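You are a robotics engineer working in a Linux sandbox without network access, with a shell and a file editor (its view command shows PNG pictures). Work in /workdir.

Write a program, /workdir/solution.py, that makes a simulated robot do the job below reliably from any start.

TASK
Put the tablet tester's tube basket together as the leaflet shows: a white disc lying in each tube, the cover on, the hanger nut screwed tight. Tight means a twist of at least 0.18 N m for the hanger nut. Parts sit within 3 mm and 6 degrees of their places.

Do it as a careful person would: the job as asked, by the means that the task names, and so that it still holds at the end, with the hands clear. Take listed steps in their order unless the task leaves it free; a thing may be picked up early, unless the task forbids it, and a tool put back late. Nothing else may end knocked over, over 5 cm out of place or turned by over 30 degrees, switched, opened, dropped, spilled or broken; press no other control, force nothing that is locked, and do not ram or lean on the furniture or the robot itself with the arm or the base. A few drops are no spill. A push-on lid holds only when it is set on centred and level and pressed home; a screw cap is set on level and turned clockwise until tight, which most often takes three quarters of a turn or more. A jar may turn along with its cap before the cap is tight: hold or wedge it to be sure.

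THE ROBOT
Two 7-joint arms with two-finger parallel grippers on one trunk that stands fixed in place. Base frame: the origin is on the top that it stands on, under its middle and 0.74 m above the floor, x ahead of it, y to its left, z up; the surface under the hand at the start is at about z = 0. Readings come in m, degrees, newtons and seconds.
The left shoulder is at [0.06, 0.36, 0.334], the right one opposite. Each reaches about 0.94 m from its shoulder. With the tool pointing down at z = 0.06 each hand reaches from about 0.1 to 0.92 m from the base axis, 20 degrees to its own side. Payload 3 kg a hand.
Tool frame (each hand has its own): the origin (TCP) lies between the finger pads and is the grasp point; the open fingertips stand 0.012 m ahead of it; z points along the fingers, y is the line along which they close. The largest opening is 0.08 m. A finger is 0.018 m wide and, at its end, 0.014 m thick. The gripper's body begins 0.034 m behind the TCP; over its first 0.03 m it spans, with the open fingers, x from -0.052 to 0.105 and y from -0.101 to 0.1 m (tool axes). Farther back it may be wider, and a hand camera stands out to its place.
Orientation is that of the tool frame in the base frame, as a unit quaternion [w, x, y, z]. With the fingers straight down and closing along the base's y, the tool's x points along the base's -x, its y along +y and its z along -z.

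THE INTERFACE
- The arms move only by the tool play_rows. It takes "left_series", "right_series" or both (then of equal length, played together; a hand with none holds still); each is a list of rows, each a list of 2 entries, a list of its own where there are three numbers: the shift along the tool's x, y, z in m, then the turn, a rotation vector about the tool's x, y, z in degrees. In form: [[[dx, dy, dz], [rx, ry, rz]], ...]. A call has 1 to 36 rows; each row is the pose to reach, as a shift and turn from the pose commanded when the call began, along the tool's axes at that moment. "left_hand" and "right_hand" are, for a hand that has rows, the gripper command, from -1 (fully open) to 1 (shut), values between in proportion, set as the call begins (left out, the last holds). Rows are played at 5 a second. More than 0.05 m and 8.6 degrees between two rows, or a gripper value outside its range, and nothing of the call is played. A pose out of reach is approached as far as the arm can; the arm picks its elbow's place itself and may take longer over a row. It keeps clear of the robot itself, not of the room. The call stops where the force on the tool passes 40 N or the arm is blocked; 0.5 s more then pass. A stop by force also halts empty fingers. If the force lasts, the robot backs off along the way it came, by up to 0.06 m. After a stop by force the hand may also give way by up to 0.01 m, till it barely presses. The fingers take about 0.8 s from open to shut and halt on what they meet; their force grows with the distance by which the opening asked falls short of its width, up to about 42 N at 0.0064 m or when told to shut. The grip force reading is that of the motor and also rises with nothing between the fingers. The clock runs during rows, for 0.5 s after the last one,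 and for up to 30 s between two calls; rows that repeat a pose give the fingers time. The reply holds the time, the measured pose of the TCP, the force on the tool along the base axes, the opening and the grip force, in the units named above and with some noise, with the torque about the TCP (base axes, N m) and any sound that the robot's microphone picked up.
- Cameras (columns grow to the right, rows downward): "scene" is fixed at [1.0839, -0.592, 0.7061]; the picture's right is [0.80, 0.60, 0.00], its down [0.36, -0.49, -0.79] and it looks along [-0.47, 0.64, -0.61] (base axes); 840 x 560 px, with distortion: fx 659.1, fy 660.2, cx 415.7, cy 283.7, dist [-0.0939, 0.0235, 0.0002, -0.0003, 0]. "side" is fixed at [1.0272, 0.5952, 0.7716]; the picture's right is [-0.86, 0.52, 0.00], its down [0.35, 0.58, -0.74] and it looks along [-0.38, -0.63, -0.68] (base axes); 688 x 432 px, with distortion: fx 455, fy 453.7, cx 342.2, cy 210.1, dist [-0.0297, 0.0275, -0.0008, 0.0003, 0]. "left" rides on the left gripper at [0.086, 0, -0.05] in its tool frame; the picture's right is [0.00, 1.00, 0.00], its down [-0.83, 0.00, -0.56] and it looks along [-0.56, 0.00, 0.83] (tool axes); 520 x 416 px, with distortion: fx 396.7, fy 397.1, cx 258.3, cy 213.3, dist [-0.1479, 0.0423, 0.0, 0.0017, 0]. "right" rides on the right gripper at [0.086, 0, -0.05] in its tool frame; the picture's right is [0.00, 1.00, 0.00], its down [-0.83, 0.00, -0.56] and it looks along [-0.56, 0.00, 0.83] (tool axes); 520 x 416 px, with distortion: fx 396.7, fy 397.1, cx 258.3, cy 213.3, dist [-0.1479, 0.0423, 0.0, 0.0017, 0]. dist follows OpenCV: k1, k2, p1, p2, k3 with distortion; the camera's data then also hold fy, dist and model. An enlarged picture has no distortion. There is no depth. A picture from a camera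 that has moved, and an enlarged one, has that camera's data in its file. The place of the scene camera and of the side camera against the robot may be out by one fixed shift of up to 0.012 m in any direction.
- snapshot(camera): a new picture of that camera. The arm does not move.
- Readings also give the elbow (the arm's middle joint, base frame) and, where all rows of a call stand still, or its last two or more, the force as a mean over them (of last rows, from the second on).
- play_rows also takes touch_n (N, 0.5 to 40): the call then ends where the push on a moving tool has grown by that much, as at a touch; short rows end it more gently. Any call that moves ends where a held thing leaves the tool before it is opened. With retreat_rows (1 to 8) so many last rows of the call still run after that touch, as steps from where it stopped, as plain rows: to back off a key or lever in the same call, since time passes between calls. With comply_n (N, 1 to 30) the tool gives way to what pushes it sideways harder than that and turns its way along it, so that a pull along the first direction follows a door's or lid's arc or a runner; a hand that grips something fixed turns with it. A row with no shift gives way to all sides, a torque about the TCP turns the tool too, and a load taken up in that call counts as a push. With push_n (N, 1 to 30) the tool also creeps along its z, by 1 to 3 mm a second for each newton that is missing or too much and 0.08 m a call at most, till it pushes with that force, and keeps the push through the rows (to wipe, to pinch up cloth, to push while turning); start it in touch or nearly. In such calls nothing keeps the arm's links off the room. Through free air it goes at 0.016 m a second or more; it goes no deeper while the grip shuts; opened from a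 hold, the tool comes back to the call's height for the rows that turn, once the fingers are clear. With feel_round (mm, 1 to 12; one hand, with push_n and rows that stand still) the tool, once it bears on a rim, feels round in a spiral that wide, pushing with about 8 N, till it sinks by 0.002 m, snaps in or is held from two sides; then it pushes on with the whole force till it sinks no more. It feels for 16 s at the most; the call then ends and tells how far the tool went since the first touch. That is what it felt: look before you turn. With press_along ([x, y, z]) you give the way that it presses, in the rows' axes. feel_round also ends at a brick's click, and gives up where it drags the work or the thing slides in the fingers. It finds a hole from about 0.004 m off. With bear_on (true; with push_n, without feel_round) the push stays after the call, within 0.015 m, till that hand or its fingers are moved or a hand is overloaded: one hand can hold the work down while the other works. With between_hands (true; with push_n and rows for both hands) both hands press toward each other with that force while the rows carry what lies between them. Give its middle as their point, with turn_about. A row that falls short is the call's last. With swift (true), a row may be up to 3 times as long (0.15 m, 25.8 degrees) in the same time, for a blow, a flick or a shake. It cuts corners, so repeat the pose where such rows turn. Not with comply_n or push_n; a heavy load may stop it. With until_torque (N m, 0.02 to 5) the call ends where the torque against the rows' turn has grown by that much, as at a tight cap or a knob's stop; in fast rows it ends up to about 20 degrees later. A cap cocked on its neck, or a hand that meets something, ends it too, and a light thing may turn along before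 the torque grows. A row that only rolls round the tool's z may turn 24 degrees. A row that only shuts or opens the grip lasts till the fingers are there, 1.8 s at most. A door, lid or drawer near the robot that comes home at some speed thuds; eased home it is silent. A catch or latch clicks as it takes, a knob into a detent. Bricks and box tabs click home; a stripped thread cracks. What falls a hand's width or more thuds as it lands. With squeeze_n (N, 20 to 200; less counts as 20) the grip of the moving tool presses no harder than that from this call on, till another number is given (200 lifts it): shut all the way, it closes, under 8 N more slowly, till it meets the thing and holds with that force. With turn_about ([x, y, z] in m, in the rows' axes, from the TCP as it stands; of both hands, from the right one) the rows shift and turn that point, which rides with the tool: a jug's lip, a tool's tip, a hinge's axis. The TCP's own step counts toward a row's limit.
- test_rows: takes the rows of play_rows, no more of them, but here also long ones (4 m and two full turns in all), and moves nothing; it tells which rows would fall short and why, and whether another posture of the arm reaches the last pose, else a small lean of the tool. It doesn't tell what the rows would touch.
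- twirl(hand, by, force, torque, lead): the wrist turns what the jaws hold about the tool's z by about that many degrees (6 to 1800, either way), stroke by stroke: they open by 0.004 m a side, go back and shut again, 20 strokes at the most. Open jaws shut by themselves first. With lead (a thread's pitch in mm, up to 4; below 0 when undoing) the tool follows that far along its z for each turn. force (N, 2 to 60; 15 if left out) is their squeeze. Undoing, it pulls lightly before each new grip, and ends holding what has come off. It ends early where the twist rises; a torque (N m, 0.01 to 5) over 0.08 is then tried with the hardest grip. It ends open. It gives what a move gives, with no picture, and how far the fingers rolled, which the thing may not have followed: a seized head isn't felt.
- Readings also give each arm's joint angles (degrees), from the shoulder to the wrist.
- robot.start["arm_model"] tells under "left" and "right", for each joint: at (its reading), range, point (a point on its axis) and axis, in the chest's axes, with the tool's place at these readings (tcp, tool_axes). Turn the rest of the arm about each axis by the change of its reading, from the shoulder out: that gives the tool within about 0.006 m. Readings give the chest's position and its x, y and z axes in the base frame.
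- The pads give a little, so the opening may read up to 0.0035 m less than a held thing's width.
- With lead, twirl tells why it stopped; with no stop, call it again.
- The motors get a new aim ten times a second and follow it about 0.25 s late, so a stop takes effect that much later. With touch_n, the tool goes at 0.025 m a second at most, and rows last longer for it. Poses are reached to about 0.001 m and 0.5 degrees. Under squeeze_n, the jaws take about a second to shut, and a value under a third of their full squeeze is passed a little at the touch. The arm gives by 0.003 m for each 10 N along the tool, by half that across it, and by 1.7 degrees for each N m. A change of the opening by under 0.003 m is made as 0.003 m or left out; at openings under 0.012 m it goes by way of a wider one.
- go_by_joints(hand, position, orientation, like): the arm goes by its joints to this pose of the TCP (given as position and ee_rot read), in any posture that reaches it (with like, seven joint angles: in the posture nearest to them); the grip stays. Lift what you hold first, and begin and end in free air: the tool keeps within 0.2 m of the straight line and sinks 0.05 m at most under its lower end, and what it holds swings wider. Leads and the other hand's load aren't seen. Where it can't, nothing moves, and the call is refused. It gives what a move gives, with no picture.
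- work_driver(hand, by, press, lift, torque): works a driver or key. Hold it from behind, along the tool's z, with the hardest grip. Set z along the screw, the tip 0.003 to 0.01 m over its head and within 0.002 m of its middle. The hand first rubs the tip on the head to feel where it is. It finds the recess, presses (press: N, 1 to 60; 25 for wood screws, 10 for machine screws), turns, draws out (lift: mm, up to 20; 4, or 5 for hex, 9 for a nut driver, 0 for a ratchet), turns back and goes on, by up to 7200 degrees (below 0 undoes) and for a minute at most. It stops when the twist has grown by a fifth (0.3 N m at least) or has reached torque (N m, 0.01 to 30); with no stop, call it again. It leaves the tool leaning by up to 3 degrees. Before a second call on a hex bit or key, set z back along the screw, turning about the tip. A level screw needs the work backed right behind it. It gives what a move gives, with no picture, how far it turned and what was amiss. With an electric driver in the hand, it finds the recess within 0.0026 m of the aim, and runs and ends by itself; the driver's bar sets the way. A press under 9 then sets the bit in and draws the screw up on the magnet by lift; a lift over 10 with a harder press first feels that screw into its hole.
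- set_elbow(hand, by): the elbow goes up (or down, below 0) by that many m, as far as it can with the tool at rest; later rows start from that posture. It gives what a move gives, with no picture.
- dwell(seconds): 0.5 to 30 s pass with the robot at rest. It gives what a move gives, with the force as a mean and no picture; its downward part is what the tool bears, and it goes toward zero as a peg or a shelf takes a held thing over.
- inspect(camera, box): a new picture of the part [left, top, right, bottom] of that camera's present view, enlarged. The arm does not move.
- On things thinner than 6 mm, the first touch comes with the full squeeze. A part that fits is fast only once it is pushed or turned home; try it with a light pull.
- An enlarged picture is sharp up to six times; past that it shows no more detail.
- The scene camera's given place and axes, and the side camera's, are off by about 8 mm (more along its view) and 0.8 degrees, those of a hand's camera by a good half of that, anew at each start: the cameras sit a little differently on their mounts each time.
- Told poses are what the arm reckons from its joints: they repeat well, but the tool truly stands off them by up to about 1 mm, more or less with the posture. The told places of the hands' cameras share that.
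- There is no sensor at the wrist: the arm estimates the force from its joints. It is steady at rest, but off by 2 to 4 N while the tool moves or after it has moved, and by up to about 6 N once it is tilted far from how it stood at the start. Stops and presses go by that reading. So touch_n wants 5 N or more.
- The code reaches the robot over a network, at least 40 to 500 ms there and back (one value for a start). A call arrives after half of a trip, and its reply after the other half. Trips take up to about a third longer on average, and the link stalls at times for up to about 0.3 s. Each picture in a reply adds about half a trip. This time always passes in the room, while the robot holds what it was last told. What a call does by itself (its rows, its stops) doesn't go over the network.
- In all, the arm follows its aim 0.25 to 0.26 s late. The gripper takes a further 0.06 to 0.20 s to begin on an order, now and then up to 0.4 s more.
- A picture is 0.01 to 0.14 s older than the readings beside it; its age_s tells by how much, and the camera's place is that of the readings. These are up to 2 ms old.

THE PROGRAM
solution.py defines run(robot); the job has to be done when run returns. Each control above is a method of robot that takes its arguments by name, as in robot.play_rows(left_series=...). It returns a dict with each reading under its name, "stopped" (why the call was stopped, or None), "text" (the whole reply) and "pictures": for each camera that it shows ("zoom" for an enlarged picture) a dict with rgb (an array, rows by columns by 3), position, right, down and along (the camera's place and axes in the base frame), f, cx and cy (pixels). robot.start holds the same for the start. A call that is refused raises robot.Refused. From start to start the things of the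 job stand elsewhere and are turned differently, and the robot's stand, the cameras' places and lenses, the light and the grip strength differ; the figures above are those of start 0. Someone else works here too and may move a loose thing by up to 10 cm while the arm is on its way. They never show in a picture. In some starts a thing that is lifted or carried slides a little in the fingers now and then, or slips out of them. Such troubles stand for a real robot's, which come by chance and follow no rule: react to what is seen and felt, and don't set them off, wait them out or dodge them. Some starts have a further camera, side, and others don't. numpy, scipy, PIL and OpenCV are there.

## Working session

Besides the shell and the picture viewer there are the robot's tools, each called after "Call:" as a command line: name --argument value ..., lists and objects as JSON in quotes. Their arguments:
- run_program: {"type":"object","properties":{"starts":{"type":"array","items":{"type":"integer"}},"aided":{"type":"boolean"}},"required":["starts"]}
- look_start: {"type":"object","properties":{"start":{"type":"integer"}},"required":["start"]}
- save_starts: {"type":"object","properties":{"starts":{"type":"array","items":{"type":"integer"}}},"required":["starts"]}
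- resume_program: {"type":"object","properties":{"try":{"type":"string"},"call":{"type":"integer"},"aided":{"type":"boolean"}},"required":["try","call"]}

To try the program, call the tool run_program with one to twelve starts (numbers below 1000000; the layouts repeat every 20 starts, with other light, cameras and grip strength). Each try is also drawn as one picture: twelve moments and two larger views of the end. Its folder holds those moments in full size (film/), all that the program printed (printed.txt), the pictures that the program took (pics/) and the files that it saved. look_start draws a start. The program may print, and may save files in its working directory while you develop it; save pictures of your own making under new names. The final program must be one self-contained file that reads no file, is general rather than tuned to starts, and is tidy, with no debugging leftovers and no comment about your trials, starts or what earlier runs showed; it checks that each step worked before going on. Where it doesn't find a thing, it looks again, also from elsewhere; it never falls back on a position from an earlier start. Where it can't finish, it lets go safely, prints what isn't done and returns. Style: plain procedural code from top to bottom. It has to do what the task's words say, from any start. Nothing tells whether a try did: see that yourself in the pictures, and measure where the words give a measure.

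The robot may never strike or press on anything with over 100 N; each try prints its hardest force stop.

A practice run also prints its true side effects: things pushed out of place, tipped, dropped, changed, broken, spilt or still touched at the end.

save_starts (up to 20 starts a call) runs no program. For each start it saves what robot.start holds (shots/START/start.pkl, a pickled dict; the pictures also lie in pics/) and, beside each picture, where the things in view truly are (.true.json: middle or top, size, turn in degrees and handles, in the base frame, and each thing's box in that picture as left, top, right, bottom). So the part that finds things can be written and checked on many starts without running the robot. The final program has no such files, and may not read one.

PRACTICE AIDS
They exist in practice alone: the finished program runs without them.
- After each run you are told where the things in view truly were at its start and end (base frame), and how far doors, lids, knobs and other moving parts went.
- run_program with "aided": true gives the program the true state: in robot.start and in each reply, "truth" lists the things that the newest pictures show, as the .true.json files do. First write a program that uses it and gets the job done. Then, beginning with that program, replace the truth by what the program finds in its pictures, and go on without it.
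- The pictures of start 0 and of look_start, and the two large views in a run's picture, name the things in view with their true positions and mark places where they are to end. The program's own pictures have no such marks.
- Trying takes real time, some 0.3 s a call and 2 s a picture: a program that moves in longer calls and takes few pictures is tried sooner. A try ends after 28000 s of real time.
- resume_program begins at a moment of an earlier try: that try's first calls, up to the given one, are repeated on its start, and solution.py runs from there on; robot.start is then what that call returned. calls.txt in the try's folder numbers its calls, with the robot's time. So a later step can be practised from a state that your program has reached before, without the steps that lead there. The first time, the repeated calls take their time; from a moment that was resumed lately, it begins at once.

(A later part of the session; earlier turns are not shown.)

```bash
cd /workdir && cat src/70_build.py src/90_run.py
```

```text
# ---------------------------------------------------------------- putting the basket together

# The heights of a part's foot over the base's at which its aim is checked on the way down.
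CHECK_HEIGHTS = {"spacer": (128, 112), "plate": (128, 112), "tube": (128, 90, 60), "disc": (128, 88),
                 "cover": (128, 112), "nut": (128, 112)}
THREAD = 7.6 * MM    # a nut less high than this over its seat is on the post, not on top of it
BEARING = 20.0       # N, with which the basket is held down while its nut is turned
TWIST = 0.3          # N m, well over the 0.18 that make the nut tight


def basket_points():
    circle = 47 * MM * heading(30.0 * np.arange(12))
    heights = (0.05, 0.085) if has("tube") else (0.005, 0.055) if has("plate") else (0.005, 0.015)
    return carry(S["basket"], np.r_[circle + heights[0] * UP, circle + heights[1] * UP, [0.11 * UP]])


def bulk_as_solids(kind):
    """Solids that take in all that a part may hide."""
    sizes = [] if kind == "tube" else bulk_of(kind)
    return [(0.0, 0.0, foot - MM, top + MM, radius + 1.5 * MM, (), 0.0) for radius, foot, top in sizes]


def see_basket(views, screens=()):
    """Find the basket again; it stands loose on the mat."""
    start = level(S["basket"], S["basket"][2, 3])
    pose, support = fit(basket_model(), start, views, 2.5 * MM, stiffness(3 * MM, 0.5 * MM, 0.1, 2.0), screens)
    log("basket", support, "change", difference(pose, start) * [1e3, 1e3, 1e3, 57.3, 57.3, 57.3])  # dev
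    if support < 0.35:
        raise Trouble("the basket is not where it was")
    S["basket"] = pose


def see_seat(kind, number, view, screens):
    """Where the part has to enter. The plate and the tubes have some play, so their own edges decide."""
    host = {"tube": ("plate", 0), "disc": ("tube", number)}.get(kind)
    if host is None:
        return S["basket"] @ seat_of(kind, number)
    start = S["basket"] @ seat_of(*host)
    model = TUBE_MOUTH if kind == "disc" else MODELS["plate"]
    pose, support = fit(model, start, [view], 0.9 * MM, stiffness(0.7 * MM, 0.1 * MM, 0.05, 1.0), screens)
    log("seat", support, "change", difference(pose, start) * [1e3, 1e3, 1e3, 57.3, 57.3, 57.3])  # dev
    return (pose if support > 0.3 else start) @ invert(seat_of(*host)) @ seat_of(kind, number)


def basket_cylinders():
    """What the fingers have to keep clear of inside the basket."""
    found = [(S["basket"], 5 * MM, 0.0, 107 * MM)] + [(S["basket"] @ frame(rod), 3 * MM, 0.0, 66 * MM) for rod in RODS]
    return found + [(S["basket"] @ seat_of(kind, number), *size) for kind, number in S["fitted"] for size in bulk_of(kind)]


def tool_over(seat, in_hand, spin, rise):
    """The tool pose that has the held part so far over its seat, with the tool turned by spin against the seat."""
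    straight = swing(in_hand[:3, 2], -UP)
    rotation = seat[:3, :3] @ posture(spin) @ straight
    return frame(carry(seat, rise * UP) - rotation @ in_hand[:3, 3], rotation)


def spin_for_plate(in_hand, near):
    """The tool's turn against the seat, nearest to this one, at which the plate's small holes are over the rods."""
    return near - wrap(bearing((tool_over(np.eye(4), in_hand, near, 0.0) @ in_hand)[:3, 0]), 120.0)


def lowest_rise(hand, seat, spin, cylinders):
    """How far over its seat the part is when the hand can go no lower, or None where it can't get near."""
    held = S["held"][hand]
    opening = GRIPS[held["kind"]][0] + 7 * MM
    least = {"spacer": 20.0, "disc": 70.0}.get(held["kind"], 0.0)
    for rise in (least + np.arange(0.0, 14.0, 0.5)) * MM:
        if min(hand_room(tool_over(seat, held["in hand"], spin, rise), opening, cylinders)) > 0:
            return rise
    return None


def plan_entry(hand, kind, number):
    """The turn of the tool that lets the part be taken lowest."""
    seat, in_hand = S["basket"] @ seat_of(kind, number), S["held"][hand]["in hand"]
    cylinders, options = basket_cylinders() + obstacles(basket=False), []
    spins = [spin_for_plate(in_hand, near) for near in (0, 120, 240)] if kind == "plate" else range(0, 360, 15)
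    for spin in spins:
        tools = [tool_over(seat, in_hand, spin, (height - SEAT_HEIGHTS[kind]) * MM) for height in (140.0, 85.0)]
        rise = lowest_rise(hand, seat, spin, cylinders) if all(arm_fits(hand, tool) for tool in tools) else None
        if rise is not None:
            pads = hand_room(tool_over(seat, in_hand, spin, rise), GRIPS[kind][0] + 7 * MM, cylinders)[0]
            ahead = angles_of(hand, tools[0])[0] / 40 if kind == "nut" else 0.0
            options.append((rise / MM + effort_to(hand, tools[0]) - min(pads, 4 * MM) / MM - ahead, spin))
    if not options:
        raise Trouble(f"the {hand} hand can't get over the basket")
    return min(options)[1]


def aim(hand, kind, number, spin, heights):
    """Bring the held part down to just over its entry, steering by the camera. Gives its seat and the tool's turn."""
    held, seat = S["held"][hand], None
    for stage, rise in enumerate((np.array(heights) - SEAT_HEIGHTS[kind]) * MM):
        if stage:
            move(hand, tool_over(seat, held["in hand"], spin, rise), pace=0.5, touch_n=8.0)
        for _ in range(3):
            view = look_at(hand, np.r_[basket_points(), held_points(hand)], 3 * MM)
            see_held(hand, view)
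            screens = [(bulk_as_solids(kind), view["tool"] @ held["in hand"])]
            see_basket([view], screens)
            seat = see_seat(kind, number, view, screens)
            spin = spin_for_plate(held["in hand"], spin) if kind == "plate" else spin
            tool = tool_over(seat, held["in hand"], spin, rise)
            miss = difference(view["tool"] @ held["in hand"], tool @ held["in hand"])
            log("aim", kind, number, rise * 1e3, "miss", miss * [1e3, 1e3, 1e3, 57.3, 57.3, 57.3], "yaw", angles_of(hand, tool)[0])  # dev
            move(hand, tool, pace=0.5)
            if norm(miss[:2]) < 1.5 * MM and norm(miss[3:]) < np.radians(1.5):
                break
    return seat, spin


def enter(hand, kind, number, spin, heights):
    """Lower the held part into its place, as far as the fingers can follow it. Where it catches, aim again."""
    for _ in range(4):
        seat, spin = aim(hand, kind, number, spin, heights)
        in_hand, rise = S["held"][hand]["in hand"], lowest_rise(hand, seat, spin, basket_cylinders())
        if rise is None:
            raise Trouble(f"the {kind} sits badly in the fingers")
        short = lower(hand, tool_over(seat, in_hand, spin, rise + 0.3 * MM))
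        log("enter", kind, number, "rise", rise * 1e3, "short", short * 1e3, S["now"][hand + "_ft_force"])  # dev
        check_grip(hand)
        if kind == "nut":
            see_held(hand, look_at(hand, held_points(hand)))
            short = (S["tool"][hand] @ S["held"][hand]["in hand"])[2, 3] - seat[2, 3]
            log("nut foot", short * 1e3)  # dev
        if short < (THREAD if kind == "nut" else 1.8 * MM):
            return
        heights = heights[-1:]
        move(hand, tool_over(seat, in_hand, spin, (heights[0] - SEAT_HEIGHTS[kind]) * MM), pace=0.4)
    raise Trouble(f"the {kind} catches on its way in")


def holes_show(view, pose):
    """How clearly the picture has the five dark holes of a disc in this pose."""
    steps = np.arange(-40, 41) * 0.25 * MM
    face = np.stack(np.broadcast_arrays(steps[None, :], steps[:, None], MODELS["disc"]["height"]), axis=-1)
    patch = sample(colours_of(view)[..., 1], project(view, carry(pose, face))[0])
    dark = 1.0 - cv2.GaussianBlur(patch, (0, 0), 1.5) / (cv2.GaussianBlur(patch, (0, 0), 7.0) + 0.02)
    holes = np.array([np.r_[AXIS, 24.0 * heading(spin + 90.0 * np.arange(4))] for spin in range(0, 90, 5)])[..., :2]
    shifts = np.stack(np.meshgrid(np.arange(32, 49), np.arange(32, 49)), axis=-1).reshape(-1, 1, 1, 2)
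    return float(sample(dark, holes + shifts).min(axis=2).max())


def view_from_above(hand, place, turned):
    """A picture of the basket from straight over a place, with the hand turned by about so much from how it is."""
    yaw = angles_of(hand, S["aim"][hand])[0] + turned
    for more in (0, 30, -30, 60, -60, 90, -90, 135, -135, 180):
        tool = viewpoint(hand, place, yaw + more, 18.0, 0.30, 16.0)
        if arm_fits(hand, tool):
            travel(hand, tool)
            return look_at(hand, basket_points(), 3 * MM)
    raise Trouble(f"the {hand} hand can't look into the tubes")


def disc_in_basket(hand, number):
    """Where a tube's disc is: at its bottom, in its mouth, or (None) not there."""
    for turned in (0.0, 50.0):
        view = view_from_above(hand, (S["basket"] @ seat_of("disc", number))[:3, 3], turned)
        see_basket([view])
        poses = [shifted(S["basket"] @ seat_of("disc", number), rise * MM * UP) for rise in (0, 66, 71, 76)]
        clearness = [holes_show(view, pose) for pose in poses]
        log("holes", number, clearness)  # dev
        if max(clearness) > 0.2:
            return poses[int(np.argmax(clearness))]
    return None


def part_in_basket(hand, kind, number):
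    """Where a part is in the basket: in its seat, caught somewhere above it, or (None) not there."""
    if kind == "disc":
        return disc_in_basket(hand, number)
    model = TUBE_MOUTH if kind == "tube" else MODELS[kind]
    rises = np.arange(0.0, {"spacer": 62.0, "plate": 26.0, "tube": 18.0}.get(kind, 14.0), 4.0) * MM
    for again in (False, True):
        seat = S["basket"] @ seat_of(kind, number)
        points = np.r_[basket_points(), carry(shifted(seat, rises[-1] * UP), part_points(kind))]
        if again:
            views = views_round(hand, carry(seat, MODELS[kind]["height"] * UP), points, 2)
        elif norm((S["aim"][hand] - seat)[:2, 3]) < 0.03:
            move(hand, lifted(hand, S["aim"][hand], TRAVEL + 0.02 * (kind == "nut")))
            views = [look_at(hand, points, 3 * MM)]
        else:
            continue
        for view in views:
            see_basket([view], [(bulk_as_solids(kind), seat)])
            seat = S["basket"] @ seat_of(kind, number)
            pose, support = best_fit(model, [shifted(seat, rise * UP) for rise in rises], [view], 2.0 * MM,
                                     stiffness(0.7 * MM, 2 * MM, 0.1 if kind == "tube" else 1.0, 1.5), 0.35 * MM)
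            log("check", kind, number, support, difference(pose, seat) * [1e3, 1e3, 1e3, 57.3, 57.3, 57.3], against(kind, seat))  # dev
            if support > 0.52:
                return pose
    return None


def is_home(kind, number, pose):
    most = THREAD if kind == "nut" else 2.5 * MM
    return pose is not None and pose[2, 3] - (S["basket"] @ seat_of(kind, number))[2, 3] < most


def put_in(hand, kind, number):
    """Put the held part in its place. Where it sticks after it is let go, take it again and begin anew."""
    spin, heights = plan_entry(hand, kind, number), CHECK_HEIGHTS[kind]
    over = lambda height: tool_over(S["basket"] @ seat_of(kind, number), S["held"][hand]["in hand"], spin,
                                    (height - SEAT_HEIGHTS[kind]) * MM)
    travel(hand, over(heights[0]))
    for _ in range(3):
        enter(hand, kind, number, spin, heights)
        if kind == "nut":
            S["nut tried"] = True
            set_fingers(hand, 0.0, squeeze_n=HARD_SQUEEZE)
            yaw = angles_of(hand, S["aim"][hand])[0]
            stroke(hand, np.clip(yaw - min(stroke_range(hand), default=yaw), 24.0, 200.0))
        tool, released = S["aim"][hand], S["tool"][hand] @ S["held"][hand]["in hand"]
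        let_go(hand, 7 * MM)
        pose = part_in_basket(hand, kind, number)
        if is_home(kind, number, pose):
            return
        if pose is None:
            raise Trouble(f"the {kind} is not in the basket")
        tool = shifted(tool, (pose[:3, 3] - released[:3, 3]) * [1, 1, 0] + max(pose[2, 3] - released[2, 3], -3 * MM) * UP)
        travel(hand, shifted(tool, 0.03 * UP))
        lower(hand, tool)
        close_on(hand, kind, pose)
        heights = heights[-1:]
        move(hand, shifted(S["aim"][hand], (over(heights[0])[2, 3] - tool[2, 3]) * UP), pace=0.4)
    raise Trouble(f"the {kind} does not go home")


def stroke(hand, degrees, step=8.0):
    """Turn the gripped nut clockwise, bearing down on it so that the basket can't turn along.
    Gives whether the twist ended the stroke."""
    start = S["aim"][hand]
    axis = frame((start @ S["held"][hand]["in hand"])[:3, 3])
    angles = np.r_[0.0, np.linspace(0.0, degrees, int(np.ceil(degrees / step)) + 1)]
    stopped = play(hand, [axis @ frame([0, 0, 0], turn(UP, -angle)) @ invert(axis) @ start for angle in angles],
                   push_n=BEARING, until_torque=TWIST)
    log("stroke", bool(stopped), angles_of(hand, start)[0] - angles_of(hand, S["tool"][hand])[0], start[:3, 3] * 1e3, S["tool"][hand][:3, 3] * 1e3, S["now"][hand + "_ft_force"], S["now"][hand + "_wrist_torque"][2], opening_of(hand) * 1e3)  # dev
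    if not stopped:
        S["aim"][hand] = shifted(S["tool"][hand], -ARM_GIVE * BEARING * UP)
        play(hand, [S["tool"][hand]] * 3)
    check_grip(hand)
    return stopped is not None and "torque" in stopped


def over_nut(nut, yaw, rise=0.0):
    return frame(nut[:3, 3] + (GRIPS["nut"][1] - GRIPS["nut"][2] + TIP + rise) * UP, posture(yaw))


def stroke_range(hand):
    """The tool's yaws at which it can turn the nut, from the start of a stroke to its end."""
    seat, runs = S["basket"] @ seat_of("nut", 0), [[]]
    for yaw in azimuth(hand, seat[:3, 3]) - 45.0 * SIDE[hand] + np.arange(108.0, -109.0, -12.0):
        tool = over_nut(seat, yaw)
        if hand_room(tool, 0.04, obstacles(basket=False))[1] > 5 * MM and arm_fits(hand, tool):
            runs[-1].append(yaw)
        else:
            runs.append([])
    return max(runs, key=len)


def nut_on_post(hand, expected):
    """Where the nut is on its post, as seen from between the open fingers."""
    view = look_at(hand, np.r_[basket_points(), carry(expected, part_points("nut"))], 3 * MM)
    see_basket([view], [(bulk_as_solids("nut"), expected)])
    poses = [frame(np.r_[S["basket"][:2, 3], expected[2, 3] + rise * MM]) for rise in (0, -3, 3)]
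    pose, support = best_fit(MODELS["nut"], poses, [view], 2.0 * MM, stiffness(0.3 * MM, 2 * MM, 0.2, 1.0), 0.35 * MM)
    log("nut on post", support, pose[:3, 3] * 1e3, "rise", (pose[2, 3] - S["basket"][2, 3]) * 1e3 - 98, against("nut", pose), [t["yaw"] for t in S.get("dev truth") or [] if t["name"][-3:] in ("ase", "nut")])  # dev
    if support < 0.5:
        raise Trouble("the nut is not on its post")
    return pose


def screw_tight():
    """Screw the nut down, stroke by stroke, until it is on its seat and two strokes running have ended at the twist."""
    hand = max(hands_for(dict(pose=S["basket"])), key=lambda hand: len(stroke_range(hand)))
    yaws, twists = stroke_range(hand), 0
    if len(yaws) < 4:
        raise Trouble("no hand has room to turn the nut")
    nut, opening = shifted(S["basket"] @ seat_of("nut", 0), 3 * MM * UP), GRIPS["nut"][0] + 14 * MM
    travel(hand, over_nut(nut, yaws[0], 0.05), **{hand + "_hand": 1.0 - opening / 0.04})
    for _ in range(int(3600 / (yaws[0] - yaws[-1])) + 3):
        move(hand, over_nut(nut, angles_of(hand, S["aim"][hand])[0], 6 * MM), pace=0.5, touch_n=8.0)
        move(hand, over_nut(nut, yaws[0], 6 * MM), pace=1.3)
        nut = nut_on_post(hand, nut)
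        move(hand, over_nut(nut, yaws[0]), pace=0.4, touch_n=8.0)
        try:
            close_on(hand, "nut", nut, HARD_SQUEEZE)
            ended = stroke(hand, 36.0, 3.0) if twists else stroke(hand, yaws[0] - yaws[-1])
        finally:
            S["held"][hand] = None
            set_fingers(hand, opening)
        twists = twists + 1 if ended else 0
        nut[:2, 3] = S["tool"][hand][:2, 3]
        if twists >= 2 and nut[2, 3] - (S["basket"] @ seat_of("nut", 0))[2, 3] < 1.2 * MM:
            S["tight"] = True
            return
        if twists >= 4:
            raise Trouble("the nut jams above its seat")
    raise Trouble("the nut does not get tight")


# ---------------------------------------------------------------- the job

MAX_MISHAPS = 6  # at one step
SURVEY_SHIFTS = ((0.0, 0.0), (0.03, 0.07), (-0.02, -0.05), (0.02, 0.12))


def begin(robot):
    """Take in what the robot tells at the start."""
    start = robot.start
    S.clear()
    S.update(robot=robot, tool={}, arm={}, mount={}, white={}, pegs=[], parts=[], fitted=[], mistaken=[], calibrated=set(),
             surveys=0, tight=False, held=dict.fromkeys(HANDS), mat=(frame([0.58, 0.0, MAT_TOP]), np.array([0.2, 0.5])),
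             leaflet=frame([0.38, 0.0, 0.0]))
    S["mount error"], S["whole view"], S["nut tried"] = {hand: np.eye(4) for hand in HANDS}, {}, False
    note(start)
    chest = frame(start["chest position"], np.transpose(start["chest axes"]))
    for hand in HANDS:
        model = start["arm_model"][hand]
        tool = chest @ frame(model["tcp"], Rotation.from_matrix(np.transpose(model["tool_axes"])).as_matrix())
        S["arm"][hand] = dict(at=np.array(model["at"]), point=carry(chest, model["point"]), tool=tool,
                              axis=unit(model["axis"]) @ chest[:3, :3].T)
        picture = start["pictures"][hand]
        S["mount"][hand] = invert(frame(S["tool"][hand][:3, 3], tool[:3, :3])) @ frame(picture["position"], axes_of(picture))
        S["whole view"][hand] = make_view(hand, picture)
    S["aim"] = dict(S["tool"])


def still_loose(kind):
    """How many parts of a kind have yet to be found on the table."""
    in_hands = sum(held is not None and held["kind"] == kind for held in S["held"].values())
    return sum(step[0] == kind and step not in S["fitted"] for step in STEPS) - in_hands


def locate_basket(views):
    """Find the basket in the survey's pictures, and make sure of it from close by."""
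    for pose in find_basket(views):
        S["basket"] = pose
        hands = sorted(HANDS, key=lambda hand: S["tool"][hand][1, 3] * SIDE[hand])
        if len(S["calibrated"]) < 2:
            if all(hand in S["calibrated"] or calibrate(hand) for hand in hands):
                return
        else:
            hand = next((hand for hand in hands_for(dict(pose=pose)) if not S["held"][hand]))
            close = views_round(hand, carry(pose, 0.06 * UP), basket_points(), 2, distance=0.27)
            poses = [pose @ frame([0, 0, 0], turn(UP, spin)) for spin in (0.0, 60.0)]
            S["basket"], support = best_fit(basket_model(), poses, close, 4 * MM, stiffness(6 * MM, MM, 0.1, 4.0), 0.35 * MM)
            log("basket again", support, S["basket"][:3, 3] * 1e3)  # dev
            if support > 0.45:
                return
    raise Trouble("the basket's base is not to be found")


def survey():
    """Find the furniture, the basket and the loose parts. While some are missing or doubtful, look from other places too."""
    views = []
    for _ in range(2):
        shift = SURVEY_SHIFTS[S["surveys"] % len(SURVEY_SHIFTS)]
        S["surveys"] += 1
        fresh = survey_views(shift)
        for hand in HANDS:
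            S["white"].setdefault(hand, table_colour([view for view in fresh if view["hand"] == hand]))
        for view in fresh:
            colour_layers(view)
        if not views:
            if len(S["calibrated"]) < 2:
                find_furniture(fresh)
            locate_basket(fresh)
        views += fresh
        find_furniture(views)
        counts = {kind: still_loose(kind) for kind in SEAT_HEIGHTS}
        S["parts"], S["pegs"] = find_loose(views, counts)
        log("pegs", len(S["pegs"]))  # dev
        for part in S["parts"]:  # dev
            log("found", part["kind"], part["support"], part["pose"][:3, 3] * 1e3, tilt_of(part["pose"]), against(part["kind"], part["pose"]))  # dev
        if sum(part["support"] > 0.45 for part in S["parts"]) == sum(counts.values()):
            break


def choose(kind):
    """The part of a kind to take next: one that stands and can be got at, if there is one."""
    parts = sorted([part for part in S["parts"] if part["kind"] == kind],
                   key=lambda part: (not stands(part), -part["support"]))
    if not parts:
        raise Trouble(f"no {kind} is to be found")
    handy = [part for part in parts if any(grip_from_above(hand, part) for hand in hands_for(part))]
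    return handy[0] if handy else next((part for part in parts if within_grasp(part)), parts[0])


def get_clear():
    """After a mishap: note what the hands still hold, and raise them."""
    for hand in HANDS:
        note(S["robot"].dwell(seconds=0.5))
        if S["held"][hand] and not grips(hand):
            S["held"][hand] = None
        if not S["held"][hand] and opening_of(hand) < 0.012:
            set_fingers(hand, 0.012)
        raised = lifted(hand, S["aim"][hand], TRAVEL)
        play(hand, path_between(hand, S["aim"][hand], raised, 0.4) + [raised])


def take_stock(kind):
    """After a mishap a part may have gone into a place of the basket all the same."""
    hand = next(hand for hand in hands_for(dict(pose=S["basket"])) if not S["held"][hand])
    for step in STEPS:
        missing = sum(part["kind"] == kind and part["support"] > 0.5 for part in S["parts"]) < still_loose(kind)
        if missing and step[0] == kind and step not in S["fitted"] and is_home(*step, part_in_basket(hand, *step)):
            S["fitted"].append(step)


def fit_part(kind, number, mishaps):
    """Get a part of this kind, unless a hand still holds one well, and put it in its place."""
    hand = next((hand for hand in HANDS if S["held"][hand]), None)
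    if hand and (mishaps > 1 or S["held"][hand]["kind"] != kind or angle_between(S["held"][hand]["in hand"][:3, 2], -UP) > 8.0):
        put_down(hand)
        hand = None
    if kind == "plate" and not hand and mishaps < 3:
        clear_round_basket()
    put_in(hand or fetch(choose(kind)), kind, number)
    S["fitted"].append((kind, number))


def next_step():
    return next((step for step in STEPS if step not in S["fitted"]), None)


def work():
    """Take the steps in their order. After a mishap, look at everything afresh and try the step again."""
    mishaps, in_all = 0, 0
    while not S["tight"] and mishaps < MAX_MISHAPS and in_all < 4 * MAX_MISHAPS:
        try:
            checkpoint()  # dev
            if mishaps:
                get_clear()
                S["fitted"] = [step for step in S["fitted"] if step[0] != "nut"]
            if mishaps or not S["surveys"]:
                survey()
            if mishaps:
                take_stock(next_step()[0])
            if next_step():
                fit_part(*next_step(), mishaps)
            else:
                screw_tight()
            mishaps = 0
        except (Trouble, S["robot"].Refused) as trouble:
            print(f"At the {(next_step() or STEPS[-1])[0]}: {trouble}.")
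            log("TROUBLE", trouble)  # dev
            mishaps, in_all = mishaps + 1, in_all + 1


def finish():
    """Put down what is still held, take both hands clear of the work and tell how far the job got."""
    for hand in HANDS:
        for tidy in (get_clear, lambda: S["held"][hand] and put_down(hand), lambda: park(hand)):
            try:
                tidy()
            except (Trouble, S["robot"].Refused) as trouble:
                print(f"While clearing away: {trouble}.")
    undone = [kind for kind, number in STEPS if (kind, number) not in S["fitted"]] + ["tightening the nut"]
    print("The basket is together and its nut is tight." if S["tight"] else "Not done: " + ", ".join(undone) + ".")


def job():
    work()
    finish()


def run(robot):
    begin(robot)
    job()
```

```bash
cd /workdir && cat src/dev_tail.py src/resume_dev.py rs.sh lg.sh tr.sh build.py; cat t2.py | head -80; cat heldset.py
```

```text
# ---- development aids
import pickle, traceback, time
LOG = open("log.txt", "w")
VIEWS = []
def _fmt(a):
    if isinstance(a, (float, np.floating)): return "%.2f" % a
    if isinstance(a, (np.ndarray, list, tuple)): return "[" + " ".join(_fmt(x) for x in a) + "]"
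    return str(a)
def log(*a):
    LOG.write("%6.1f c%d v%d " % (S["now"]["t"], S.get("calls", 0), len(VIEWS) - 1) + " ".join(_fmt(x) for x in a) + "\n"); LOG.flush()
CHECKPOINTS = {}
def checkpoint():
    CHECKPOINTS[S.get("calls", 0)] = pickle.dumps({k: v for k, v in S.items() if k not in ("robot", "dev found", "survey", "whole view", "now")} | {"now": {k: v for k, v in S["now"].items() if k != "pictures"}})
    log("CHECKPOINT", S.get("calls", 0), "fitted", len(S["fitted"]))
def restore(robot, run, call):
    d = pickle.load(open("/workdir/runs/%s/data.pkl" % run, "rb"))
    S.clear(); S.update(pickle.loads(d["checkpoints"][call])); S["robot"] = robot; S["whole view"] = d["state"]["whole view"]
def keep(view):
    d = {k: v for k, v in view.items() if k != "rgb"}
    d["png"] = cv2.imencode(".png", view["rgb"])[1].tobytes(); d["truth"] = S.get("dev truth"); d["read"] = {k: v for k, v in S["now"].items() if k.startswith(view["hand"])}; d["t"] = S["now"]["t"]; d["fits"] = []; d["call"] = S.get("calls", 0)
    view["number"] = len(VIEWS); VIEWS.append(d)
    return view
def against(kind, pose):
    """offset of the nearest true part from an estimate, mm"""
    T = [t for t in (S.get("dev truth") or []) if t["name"].endswith(kind)]
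    if not T: return ""
    m = carry(pose, [0, 0, MODELS[kind]["height"] / 2]); t = min(T, key=lambda t: norm(m - t["centre"]))
    return "true-est " + _fmt((t["centre"] - m) * 1e3) + " true tilt %s" % t["tilt"]
_fit = fit
def fit(model, pose, views, reach, prior, screens=(), finest=0.35 * MM):
    out = _fit(model, pose, views, reach, prior, screens, finest)
    name = next((k for k, m in MODELS.items() if m is model), model)
    if "layers" not in views[0]:
        for v in views:
            if "number" in v: VIEWS[v["number"]]["fits"].append(dict(model=name, start=pose, pose=out[0], support=out[1], reach=reach, prior=prior, screens=list(screens), finest=finest, views=[w["number"] for w in views]))
    return out
class _Counting:
    def __init__(self, robot): self._r = robot; self.start = robot.start; self.Refused = robot.Refused
    def __getattr__(self, name):
        f = getattr(self._r, name)
        def call(**k):
            r = f(**k); S["calls"] = S.get("calls", 0) + 1
            if r.get("truth") is not None: S["dev truth"] = r["truth"]
            if name not in ("snapshot", "inspect"):
                extra = [l for l in r["text"].split("\n") if not l.startswith(("t:", "stops so far", "left_", "right_", "chest", "left joints allow", "right joints allow"))]
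                if extra: log("   reply", name, " / ".join(extra)[:600])
            return r
        return call
_run = run
def run(robot):
    t0 = time.process_time()
    try: _run(_Counting(robot))
    except Exception: print(traceback.format_exc()[-250:]); log(traceback.format_exc())
    finally:
        log("cpu", time.process_time() - t0)
        pickle.dump(dict(views=VIEWS, checkpoints=CHECKPOINTS, truth=robot.start.get("truth"), state={k: v for k, v in S.items() if k not in ("robot", "now", "dev found", "survey")}), open("data.pkl", "wb"))
def _run(robot):
    restore(robot, "026_start45", 498)
    hand = "right"; yaws = stroke_range(hand)
    def rel():
        T = {t["name"][-3:]: t["yaw"] for t in S.get("dev truth") or []}
        return (wrap(T["nut"] - T["ase"] - 150) + 150 if "nut" in T and "ase" in T else None, T.get("ase"))
    nut, opening = S["basket"] @ seat_of("nut", 0), 0.04
    nut = frame(nut[:3, 3])
    def look(yaw):
        nonlocal nut
        move(hand, over_nut(nut, angles_of(hand, S["aim"][hand])[0], 6 * MM), pace=0.5)
        move(hand, over_nut(nut, yaws[0], 6 * MM), pace=1.3)
        nut = nut_on_post(hand, nut)
        return rel()
    def one(deg, step, tq, sq, push=20.0):
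        yaw = yaws[0] if deg > 0 else yaws[0] + deg
        move(hand, over_nut(nut, yaw, 6 * MM), pace=1.3)
        move(hand, over_nut(nut, yaw, 0.0), pace=0.4)
        if push: lower(hand, over_nut(nut, yaw, -6 * MM), 6.0)
        close_on(hand, "nut", nut, sq)
        start = S["aim"][hand]
        angles = np.r_[0.0, np.linspace(0.0, deg, int(np.ceil(abs(deg) / step)) + 1)]
        opts = dict(push_n=push) if push else {}
        if tq: opts["until_torque"] = tq
        stopped = play(hand, [start @ frame([0, 0, 0], turn(UP, a)) for a in angles], **opts)
        went, T = angles_of(hand, start)[0] - angles_of(hand, S["tool"][hand])[0], S["now"]["right_wrist_torque"][2]
        if not stopped and push:
            S["aim"][hand] = shifted(S["tool"][hand], -ARM_GIVE * push * UP)
            play(hand, [S["tool"][hand]] * 3)
        S["held"][hand] = None
        set_fingers(hand, opening)
        nut[:2, 3] = S["tool"][hand][:2, 3]
        r = look(0)
        if deg > 0: log("TRIAL", deg, step, tq, sq, push, "->", (stopped or "")[32:55], went, "T", T, "rel", r)
        return r
    r = look(0)
    for step, tq, sq, push in ((8, 0, 40, 20), (20, 0, 40, 20), (8, 0, 21, 20), (20, 0, 21, 20), (8, .4, 40, 20), (8, .5, 40, 20), (8, .6, 40, 20), (8, .4, 21, 20), (8, .5, 21, 20), (8, 0, 40, 28), (8, 0, 21, 28), (8, 0, 21, 0)):
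        for _ in range(3):
            if r[0] is not None and r[0] > 130: break
            r = one(-90, 20, 0, 40)
        r = one((r[0] or 160) - 20, step, tq, float(sq), float(push))
#!/bin/bash
# rs.sh RUN CALL [body file]: build a solution that resumes from a checkpoint
cat > src/resume_dev.py <<EOT
def _run(robot):
    restore(robot, "$1", $2)
$( [ -n "$3" ] && cat $3 || echo "    job()" )
EOT
python3 build.py src/resume_dev.py
#!/bin/bash
# lg.sh RUN pattern
grep -E "$2" runs/$1/log.txt | cut -c8-${3:-150}
#!/bin/bash
# tr.sh RUN K [lines] [width]: the log lines before the K-th TROUBLE
n=$(grep -n TROUBLE runs/$1/log.txt | sed -n "$2p" | cut -d: -f1)
head -$n runs/$1/log.txt | grep -vE " found | pegs|   reply|CHECKP" | tail -${3:-8} | cut -c8-${4:-190}
"""python3 build.py [final]: joins src/NN_*.py into solution.py"""
import glob,re,sys
src=''.join(open(f).read() for f in sorted(glob.glob('src/[0-9]*.py')))
if 'final' in sys.argv:
    src=''.join(l for l in src.splitlines(True) if not l.rstrip().endswith('# dev'))
    src=re.sub(r'return keep\((.*)\)\n',r'return \1\n',src)
else:
    src+=open('src/dev_tail.py').read()
    for f in sys.argv[1:]: src+='\n'+open(f).read()
compile(src,'solution.py','exec'); open('solution.py','w').write(src); print(len(src.splitlines()),'lines')
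from dv import *
H=[h for h in pickle.load(open('v/held.pkl','rb')) if h['kind']=='disc']
def load(h):
    v=dict(h['view']); v['rgb']=cv2.imdecode(np.frombuffer(v['png'],np.uint8),1); S['mount error']=h['mount']; S['white']=h['white']; return v
def holes(view,pose):
    steps=np.arange(-40,41)*0.25*MM
    face=np.stack(np.broadcast_arrays(steps[None,:],steps[:,None],MODELS['disc']['height']),axis=-1)
    patch=sample(colours_of(view)[...,1],project(view,carry(pose,face))[0])
    dark=1.0-cv2.GaussianBlur(patch,(0,0),1.5)/(cv2.GaussianBlur(patch,(0,0),7.0)+0.02)
    hs=np.array([np.r_[AXIS,24.0*heading(spin+90.0*np.arange(4))] for spin in range(0,90,5)])[...,:2]
    shifts=np.stack(np.meshgrid(np.arange(32,49),np.arange(32,49)),axis=-1).reshape(-1,1,1,2)
    sc=sample(dark,hs+shifts); m=sc.min(axis=2)+sc.mean(axis=2); i,j=np.unravel_index(m.argmax(),m.shape)
    return sc[i,j].min(),pose@frame(np.r_[(shifts[i,0,0]-40)*0.25*MM,0],turn(UP,5.0*j))

good=[]
for h in H[::2]:
    v=load(h); ex=v['tool']@h['base']
    tr=min([t for t in v['truth'] if t['name'].endswith('disc')],key=lambda t:norm(t['centre']-ex[:3,3]))
    if tilt_of(ex)>1.5 or min(tr['tilt'],180-tr['tilt'])>0.6 or norm(tr['centre']-middle_of('disc',ex))>3*MM: continue
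    good.append((h,v,ex,holes(v,ex)[1],tr))
for R,r,rt,zf in ((6,1,9.8,.4),(6,.9,9.8,.4),(6,.8,9.8,.4),(5.95,.9,9.8,.4),(6,.9,9.85,.3),(6,.9,9.9,.3),(6,.9,9.75,.4)):
    HO=np.r_[AXIS,R*MM*heading(90.0*np.arange(4))]
    M=dict(circles=circles(HO,9.5,r,'top')+circles(AXIS,9.5,rt,'top')+circles(AXIS,zf,10.35,'near foot'),pillars=[],solids=[])
    D=[]
    for h,v,ex,p,tr in good:
        S['mount error']=h['mount']; S['white']=h['white']
        p,sup=fit(M,p,[v],0.6*MM,stiffness(5*MM,5*MM,5,10.),finest=0.2*MM)
        A=v['tool'][:3,:3]; d=difference(p,ex); 
        D.append(np.r_[d[:3]@A*1e3,(p[:3,2]@A)[:2]*57.3,sup,(middle_of('disc',p)-tr['centre'])@A*1e3])
    D=np.array(D); print((R,r,rt,zf),D.mean(0).round(2),D.std(0).round(2))
"""collect views of held discs (with as-gripped pose) -> v/held.pkl"""
from dv import *
import re
out=[]
for s in (40,41,42,43,44,46,47,48,49,50,51,52):
    run='025_start%d'%s
    V,T=rundata(run); base=None
    for line in open(f'runs/{run}/log.txt'):
        m=re.search(r'v(\d+) gripped .* in hand \[(.*?)\] \[(.*?)\]',line)
        if m: base=None; continue
        m=re.search(r'v(\d+) held (\w+) ',line)
        if m:
            v=V[int(m[1])]; k=m[2]
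            f=[f for f in v['fits'] if f['model']==k][0]
            if base is None: base=invert(v['tool'])@f['start']
            w={a:b for a,b in v.items() if a not in('rgb','fits','edges','edge style')}
            out.append(dict(run=s,kind=k,view=w,base=base,mount=S['mount error'],white=S['white']))
pickle.dump(out,open('v/held.pkl','wb')); print(len(out))
```

```bash
cd /workdir && cat dv.py && timeout 600 python3 t2.py && grep -n "def best_fit" -A22 src/35_detect.py && grep -n "def middle_of" -A25 src/35_detect.py
```

```text
"""dev helpers: D=rundata('006_start25') -> views with rgb, state loaded into S"""
from vis import *
import sys
globals().update(lib())
G['log']=lambda *a: None
def rundata(name):
    d=pickle.load(open(f'runs/{name}/data.pkl','rb'))
    for i,v in enumerate(d['views']): v['rgb']=cv2.imdecode(np.frombuffer(v['png'],np.uint8),1); v['number']=i
    S.clear(); S.update(d['state']); return d['views'],d['truth']
def model_of(f): return MODELS[f['model']] if isinstance(f['model'],str) else f['model']
def shown(v,scale=1,last=True):
    im=cv2.resize(v['rgb'][...,::-1].copy(),None,fx=scale,fy=scale,interpolation=cv2.INTER_CUBIC); best={}
    for f in v['fits']:
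        k=f['model'] if isinstance(f['model'],str) else 'basket'
        if k not in best or last or f['support']>best[k]['support']: best[k]=f
    for (k,f),c in zip(best.items(),((0,0,255),(0,255,0),(255,0,255),(0,255,255))):
        p,t=edges_in_view(model_of(f),f['pose'],v,0.002,f['screens'])
        for u in project(v,carry(f['pose'],p))[0]: cv2.circle(im,tuple(int(round(a)) for a in (u+0.5)*scale-0.5),1,c,-1)
    cv2.putText(im,'v%d '%v['number']+' '.join('%s %.2f'%(k,f['support']) for k,f in best.items()),(3,14),0,0.5,(0,255,255),1)
    return im
if __name__=='__main__':
    V,T=rundata(sys.argv[1]); ids=[int(a) for a in sys.argv[2:] if a.lstrip('-').isdigit()]
    raw='raw' in sys.argv
    mont([V[i]['rgb'][...,::-1].copy() if raw else shown(V[i],last='best' not in sys.argv) for i in ids],'v/a.png',min(len(ids),3 if len(ids)!=4 else 2) if 'small' not in sys.argv else 4,520 if 'small' not in sys.argv else 340)
(6, 1, 9.8, 0.4) [-0.67 -0.09  0.23  0.01  0.03  0.77 -0.48  0.01  0.85] [0.42 0.16 0.37 0.2  0.23 0.04 0.39 0.41 0.64]
(6, 0.9, 9.8, 0.4) [-0.69 -0.09  0.24  0.03  0.02  0.91 -0.5   0.    0.86] [0.42 0.16 0.37 0.19 0.24 0.04 0.39 0.41 0.64]
(6, 0.8, 9.8, 0.4) [-0.67 -0.09  0.22  0.08  0.05  0.93 -0.48  0.01  0.84] [0.42 0.16 0.38 0.17 0.23 0.03 0.39 0.41 0.64]
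(5.95, 0.9, 9.8, 0.4) [-0.69 -0.09  0.24  0.06  0.02  0.9  -0.5   0.01  0.86] [0.42 0.16 0.38 0.19 0.23 0.04 0.39 0.41 0.64]
(6, 0.9, 9.85, 0.3) [-1.09 -0.09  0.5   0.02  0.01  0.91 -0.9   0.01  1.11] [0.42 0.16 0.37 0.19 0.23 0.04 0.41 0.41 0.64]
(6, 0.9, 9.9, 0.3) [-1.08 -0.09  0.51 -0.18  0.01  0.91 -0.91  0.01  1.13] [0.42 0.16 0.37 0.2  0.23 0.04 0.41 0.41 0.64]
(6, 0.9, 9.75, 0.4) [-0.7  -0.09  0.23  0.24  0.02  0.91 -0.49  0.    0.84] [0.42 0.16 0.37 0.19 0.24 0.04 0.39 0.41 0.64]
182:def best_fit(model, poses, views, reach, prior, finest=0.9 * MM):
183-    return max((fit(model, pose, views, reach, prior, finest=finest) for pose in poses), key=lambda found: found[1])
184-
185-
186-def nut_poses(views, place):
187-    """How the nut may rest, from its brass outline: the body is the thickest part and the ring the farthest."""
188-    column, row = np.round(plan_cells(place)).astype(int)
189-    near = np.hypot(*(np.indices(PLAN_SHAPE) - np.array([row, column])[:, None, None])) < 48 * MM / CELL
190-    brass = near & (plan_of(views, "brass", ground(place) + 12 * MM) > 0.4) & (np.abs(beyond_mat(
191-        plan_place(*np.indices(PLAN_SHAPE)))) > 4 * MM)
192-    spots = plan_place(*np.nonzero(brass)) - place
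193-    far = spots[np.linalg.norm(spots, axis=1) > 17 * MM]
194-    return [resting("nut", place)] + ([resting("nut", place, unit(far.mean(axis=0)))] if len(far) else [])
195-
196-
197-def round_patches(plan, free):
198-    """The places where a colour covers a patch as wide as the basket."""
199-    return peaks((ring_mean(plan, 0, 46) + ring_mean(plan, 38, 46) - 2 * ring_mean(plan, 50, 58)) * free, 0.25, 0.07, 3)
200-
201-
202-def guesses(views, kind, free):
203-    """For each likely place of a kind of part, the poses that it may have there."""
204-    if kind == "plate":
139:def middle_of(kind, pose):
140-    return carry(pose, [0.0, 0.0, 7 * MM if kind == "nut" else MODELS[kind]["height"] / 2])
141-
142-
143-def resting(kind, place, axis=UP, height=None):
144-    """The pose of a part whose middle is over the place, standing or lying on what is there."""
145-    back = middle_of(kind, np.eye(4))[2]
146-    if height is None:
147-        height = ground(place) + (back if axis[2] > 0.5 else MODELS[kind]["radius"])
148-    return frame(np.r_[place[:2], height] - back * axis, swing(UP, axis))
149-
150-
151-def level(pose, height):
152-    """The pose stood straight, with its foot at this height."""
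153-    return frame(np.r_[pose[:2, 3], height], swing(pose[:3, 2], UP) @ pose[:3, :3])
154-
155-
156-def resting_poses(kind, place):
157-    """The ways in which a part may rest at a place: standing, lying or leaning on the mat's edge."""
158-    poses = [resting(kind, place)]
159-    if abs(beyond_mat(place)) < 0.012:
160-        poses.append(shifted(poses[0], (MAT_TOP - 2 * ground(place)) * UP))
161-    if kind not in ("plate", "cover"):
162-        poses += [resting(kind, place, heading(yaw)) for yaw in range(0, 360 if kind == "nut" else 180, 30)]
163-    if kind in ("disc", "plate", "cover") and abs(beyond_mat(place)) < MODELS[kind]["radius"]:
164-        outward = unit([beyond_mat(place + MM * axis) - beyond_mat(place - MM * axis) for axis in np.eye(3)])
```

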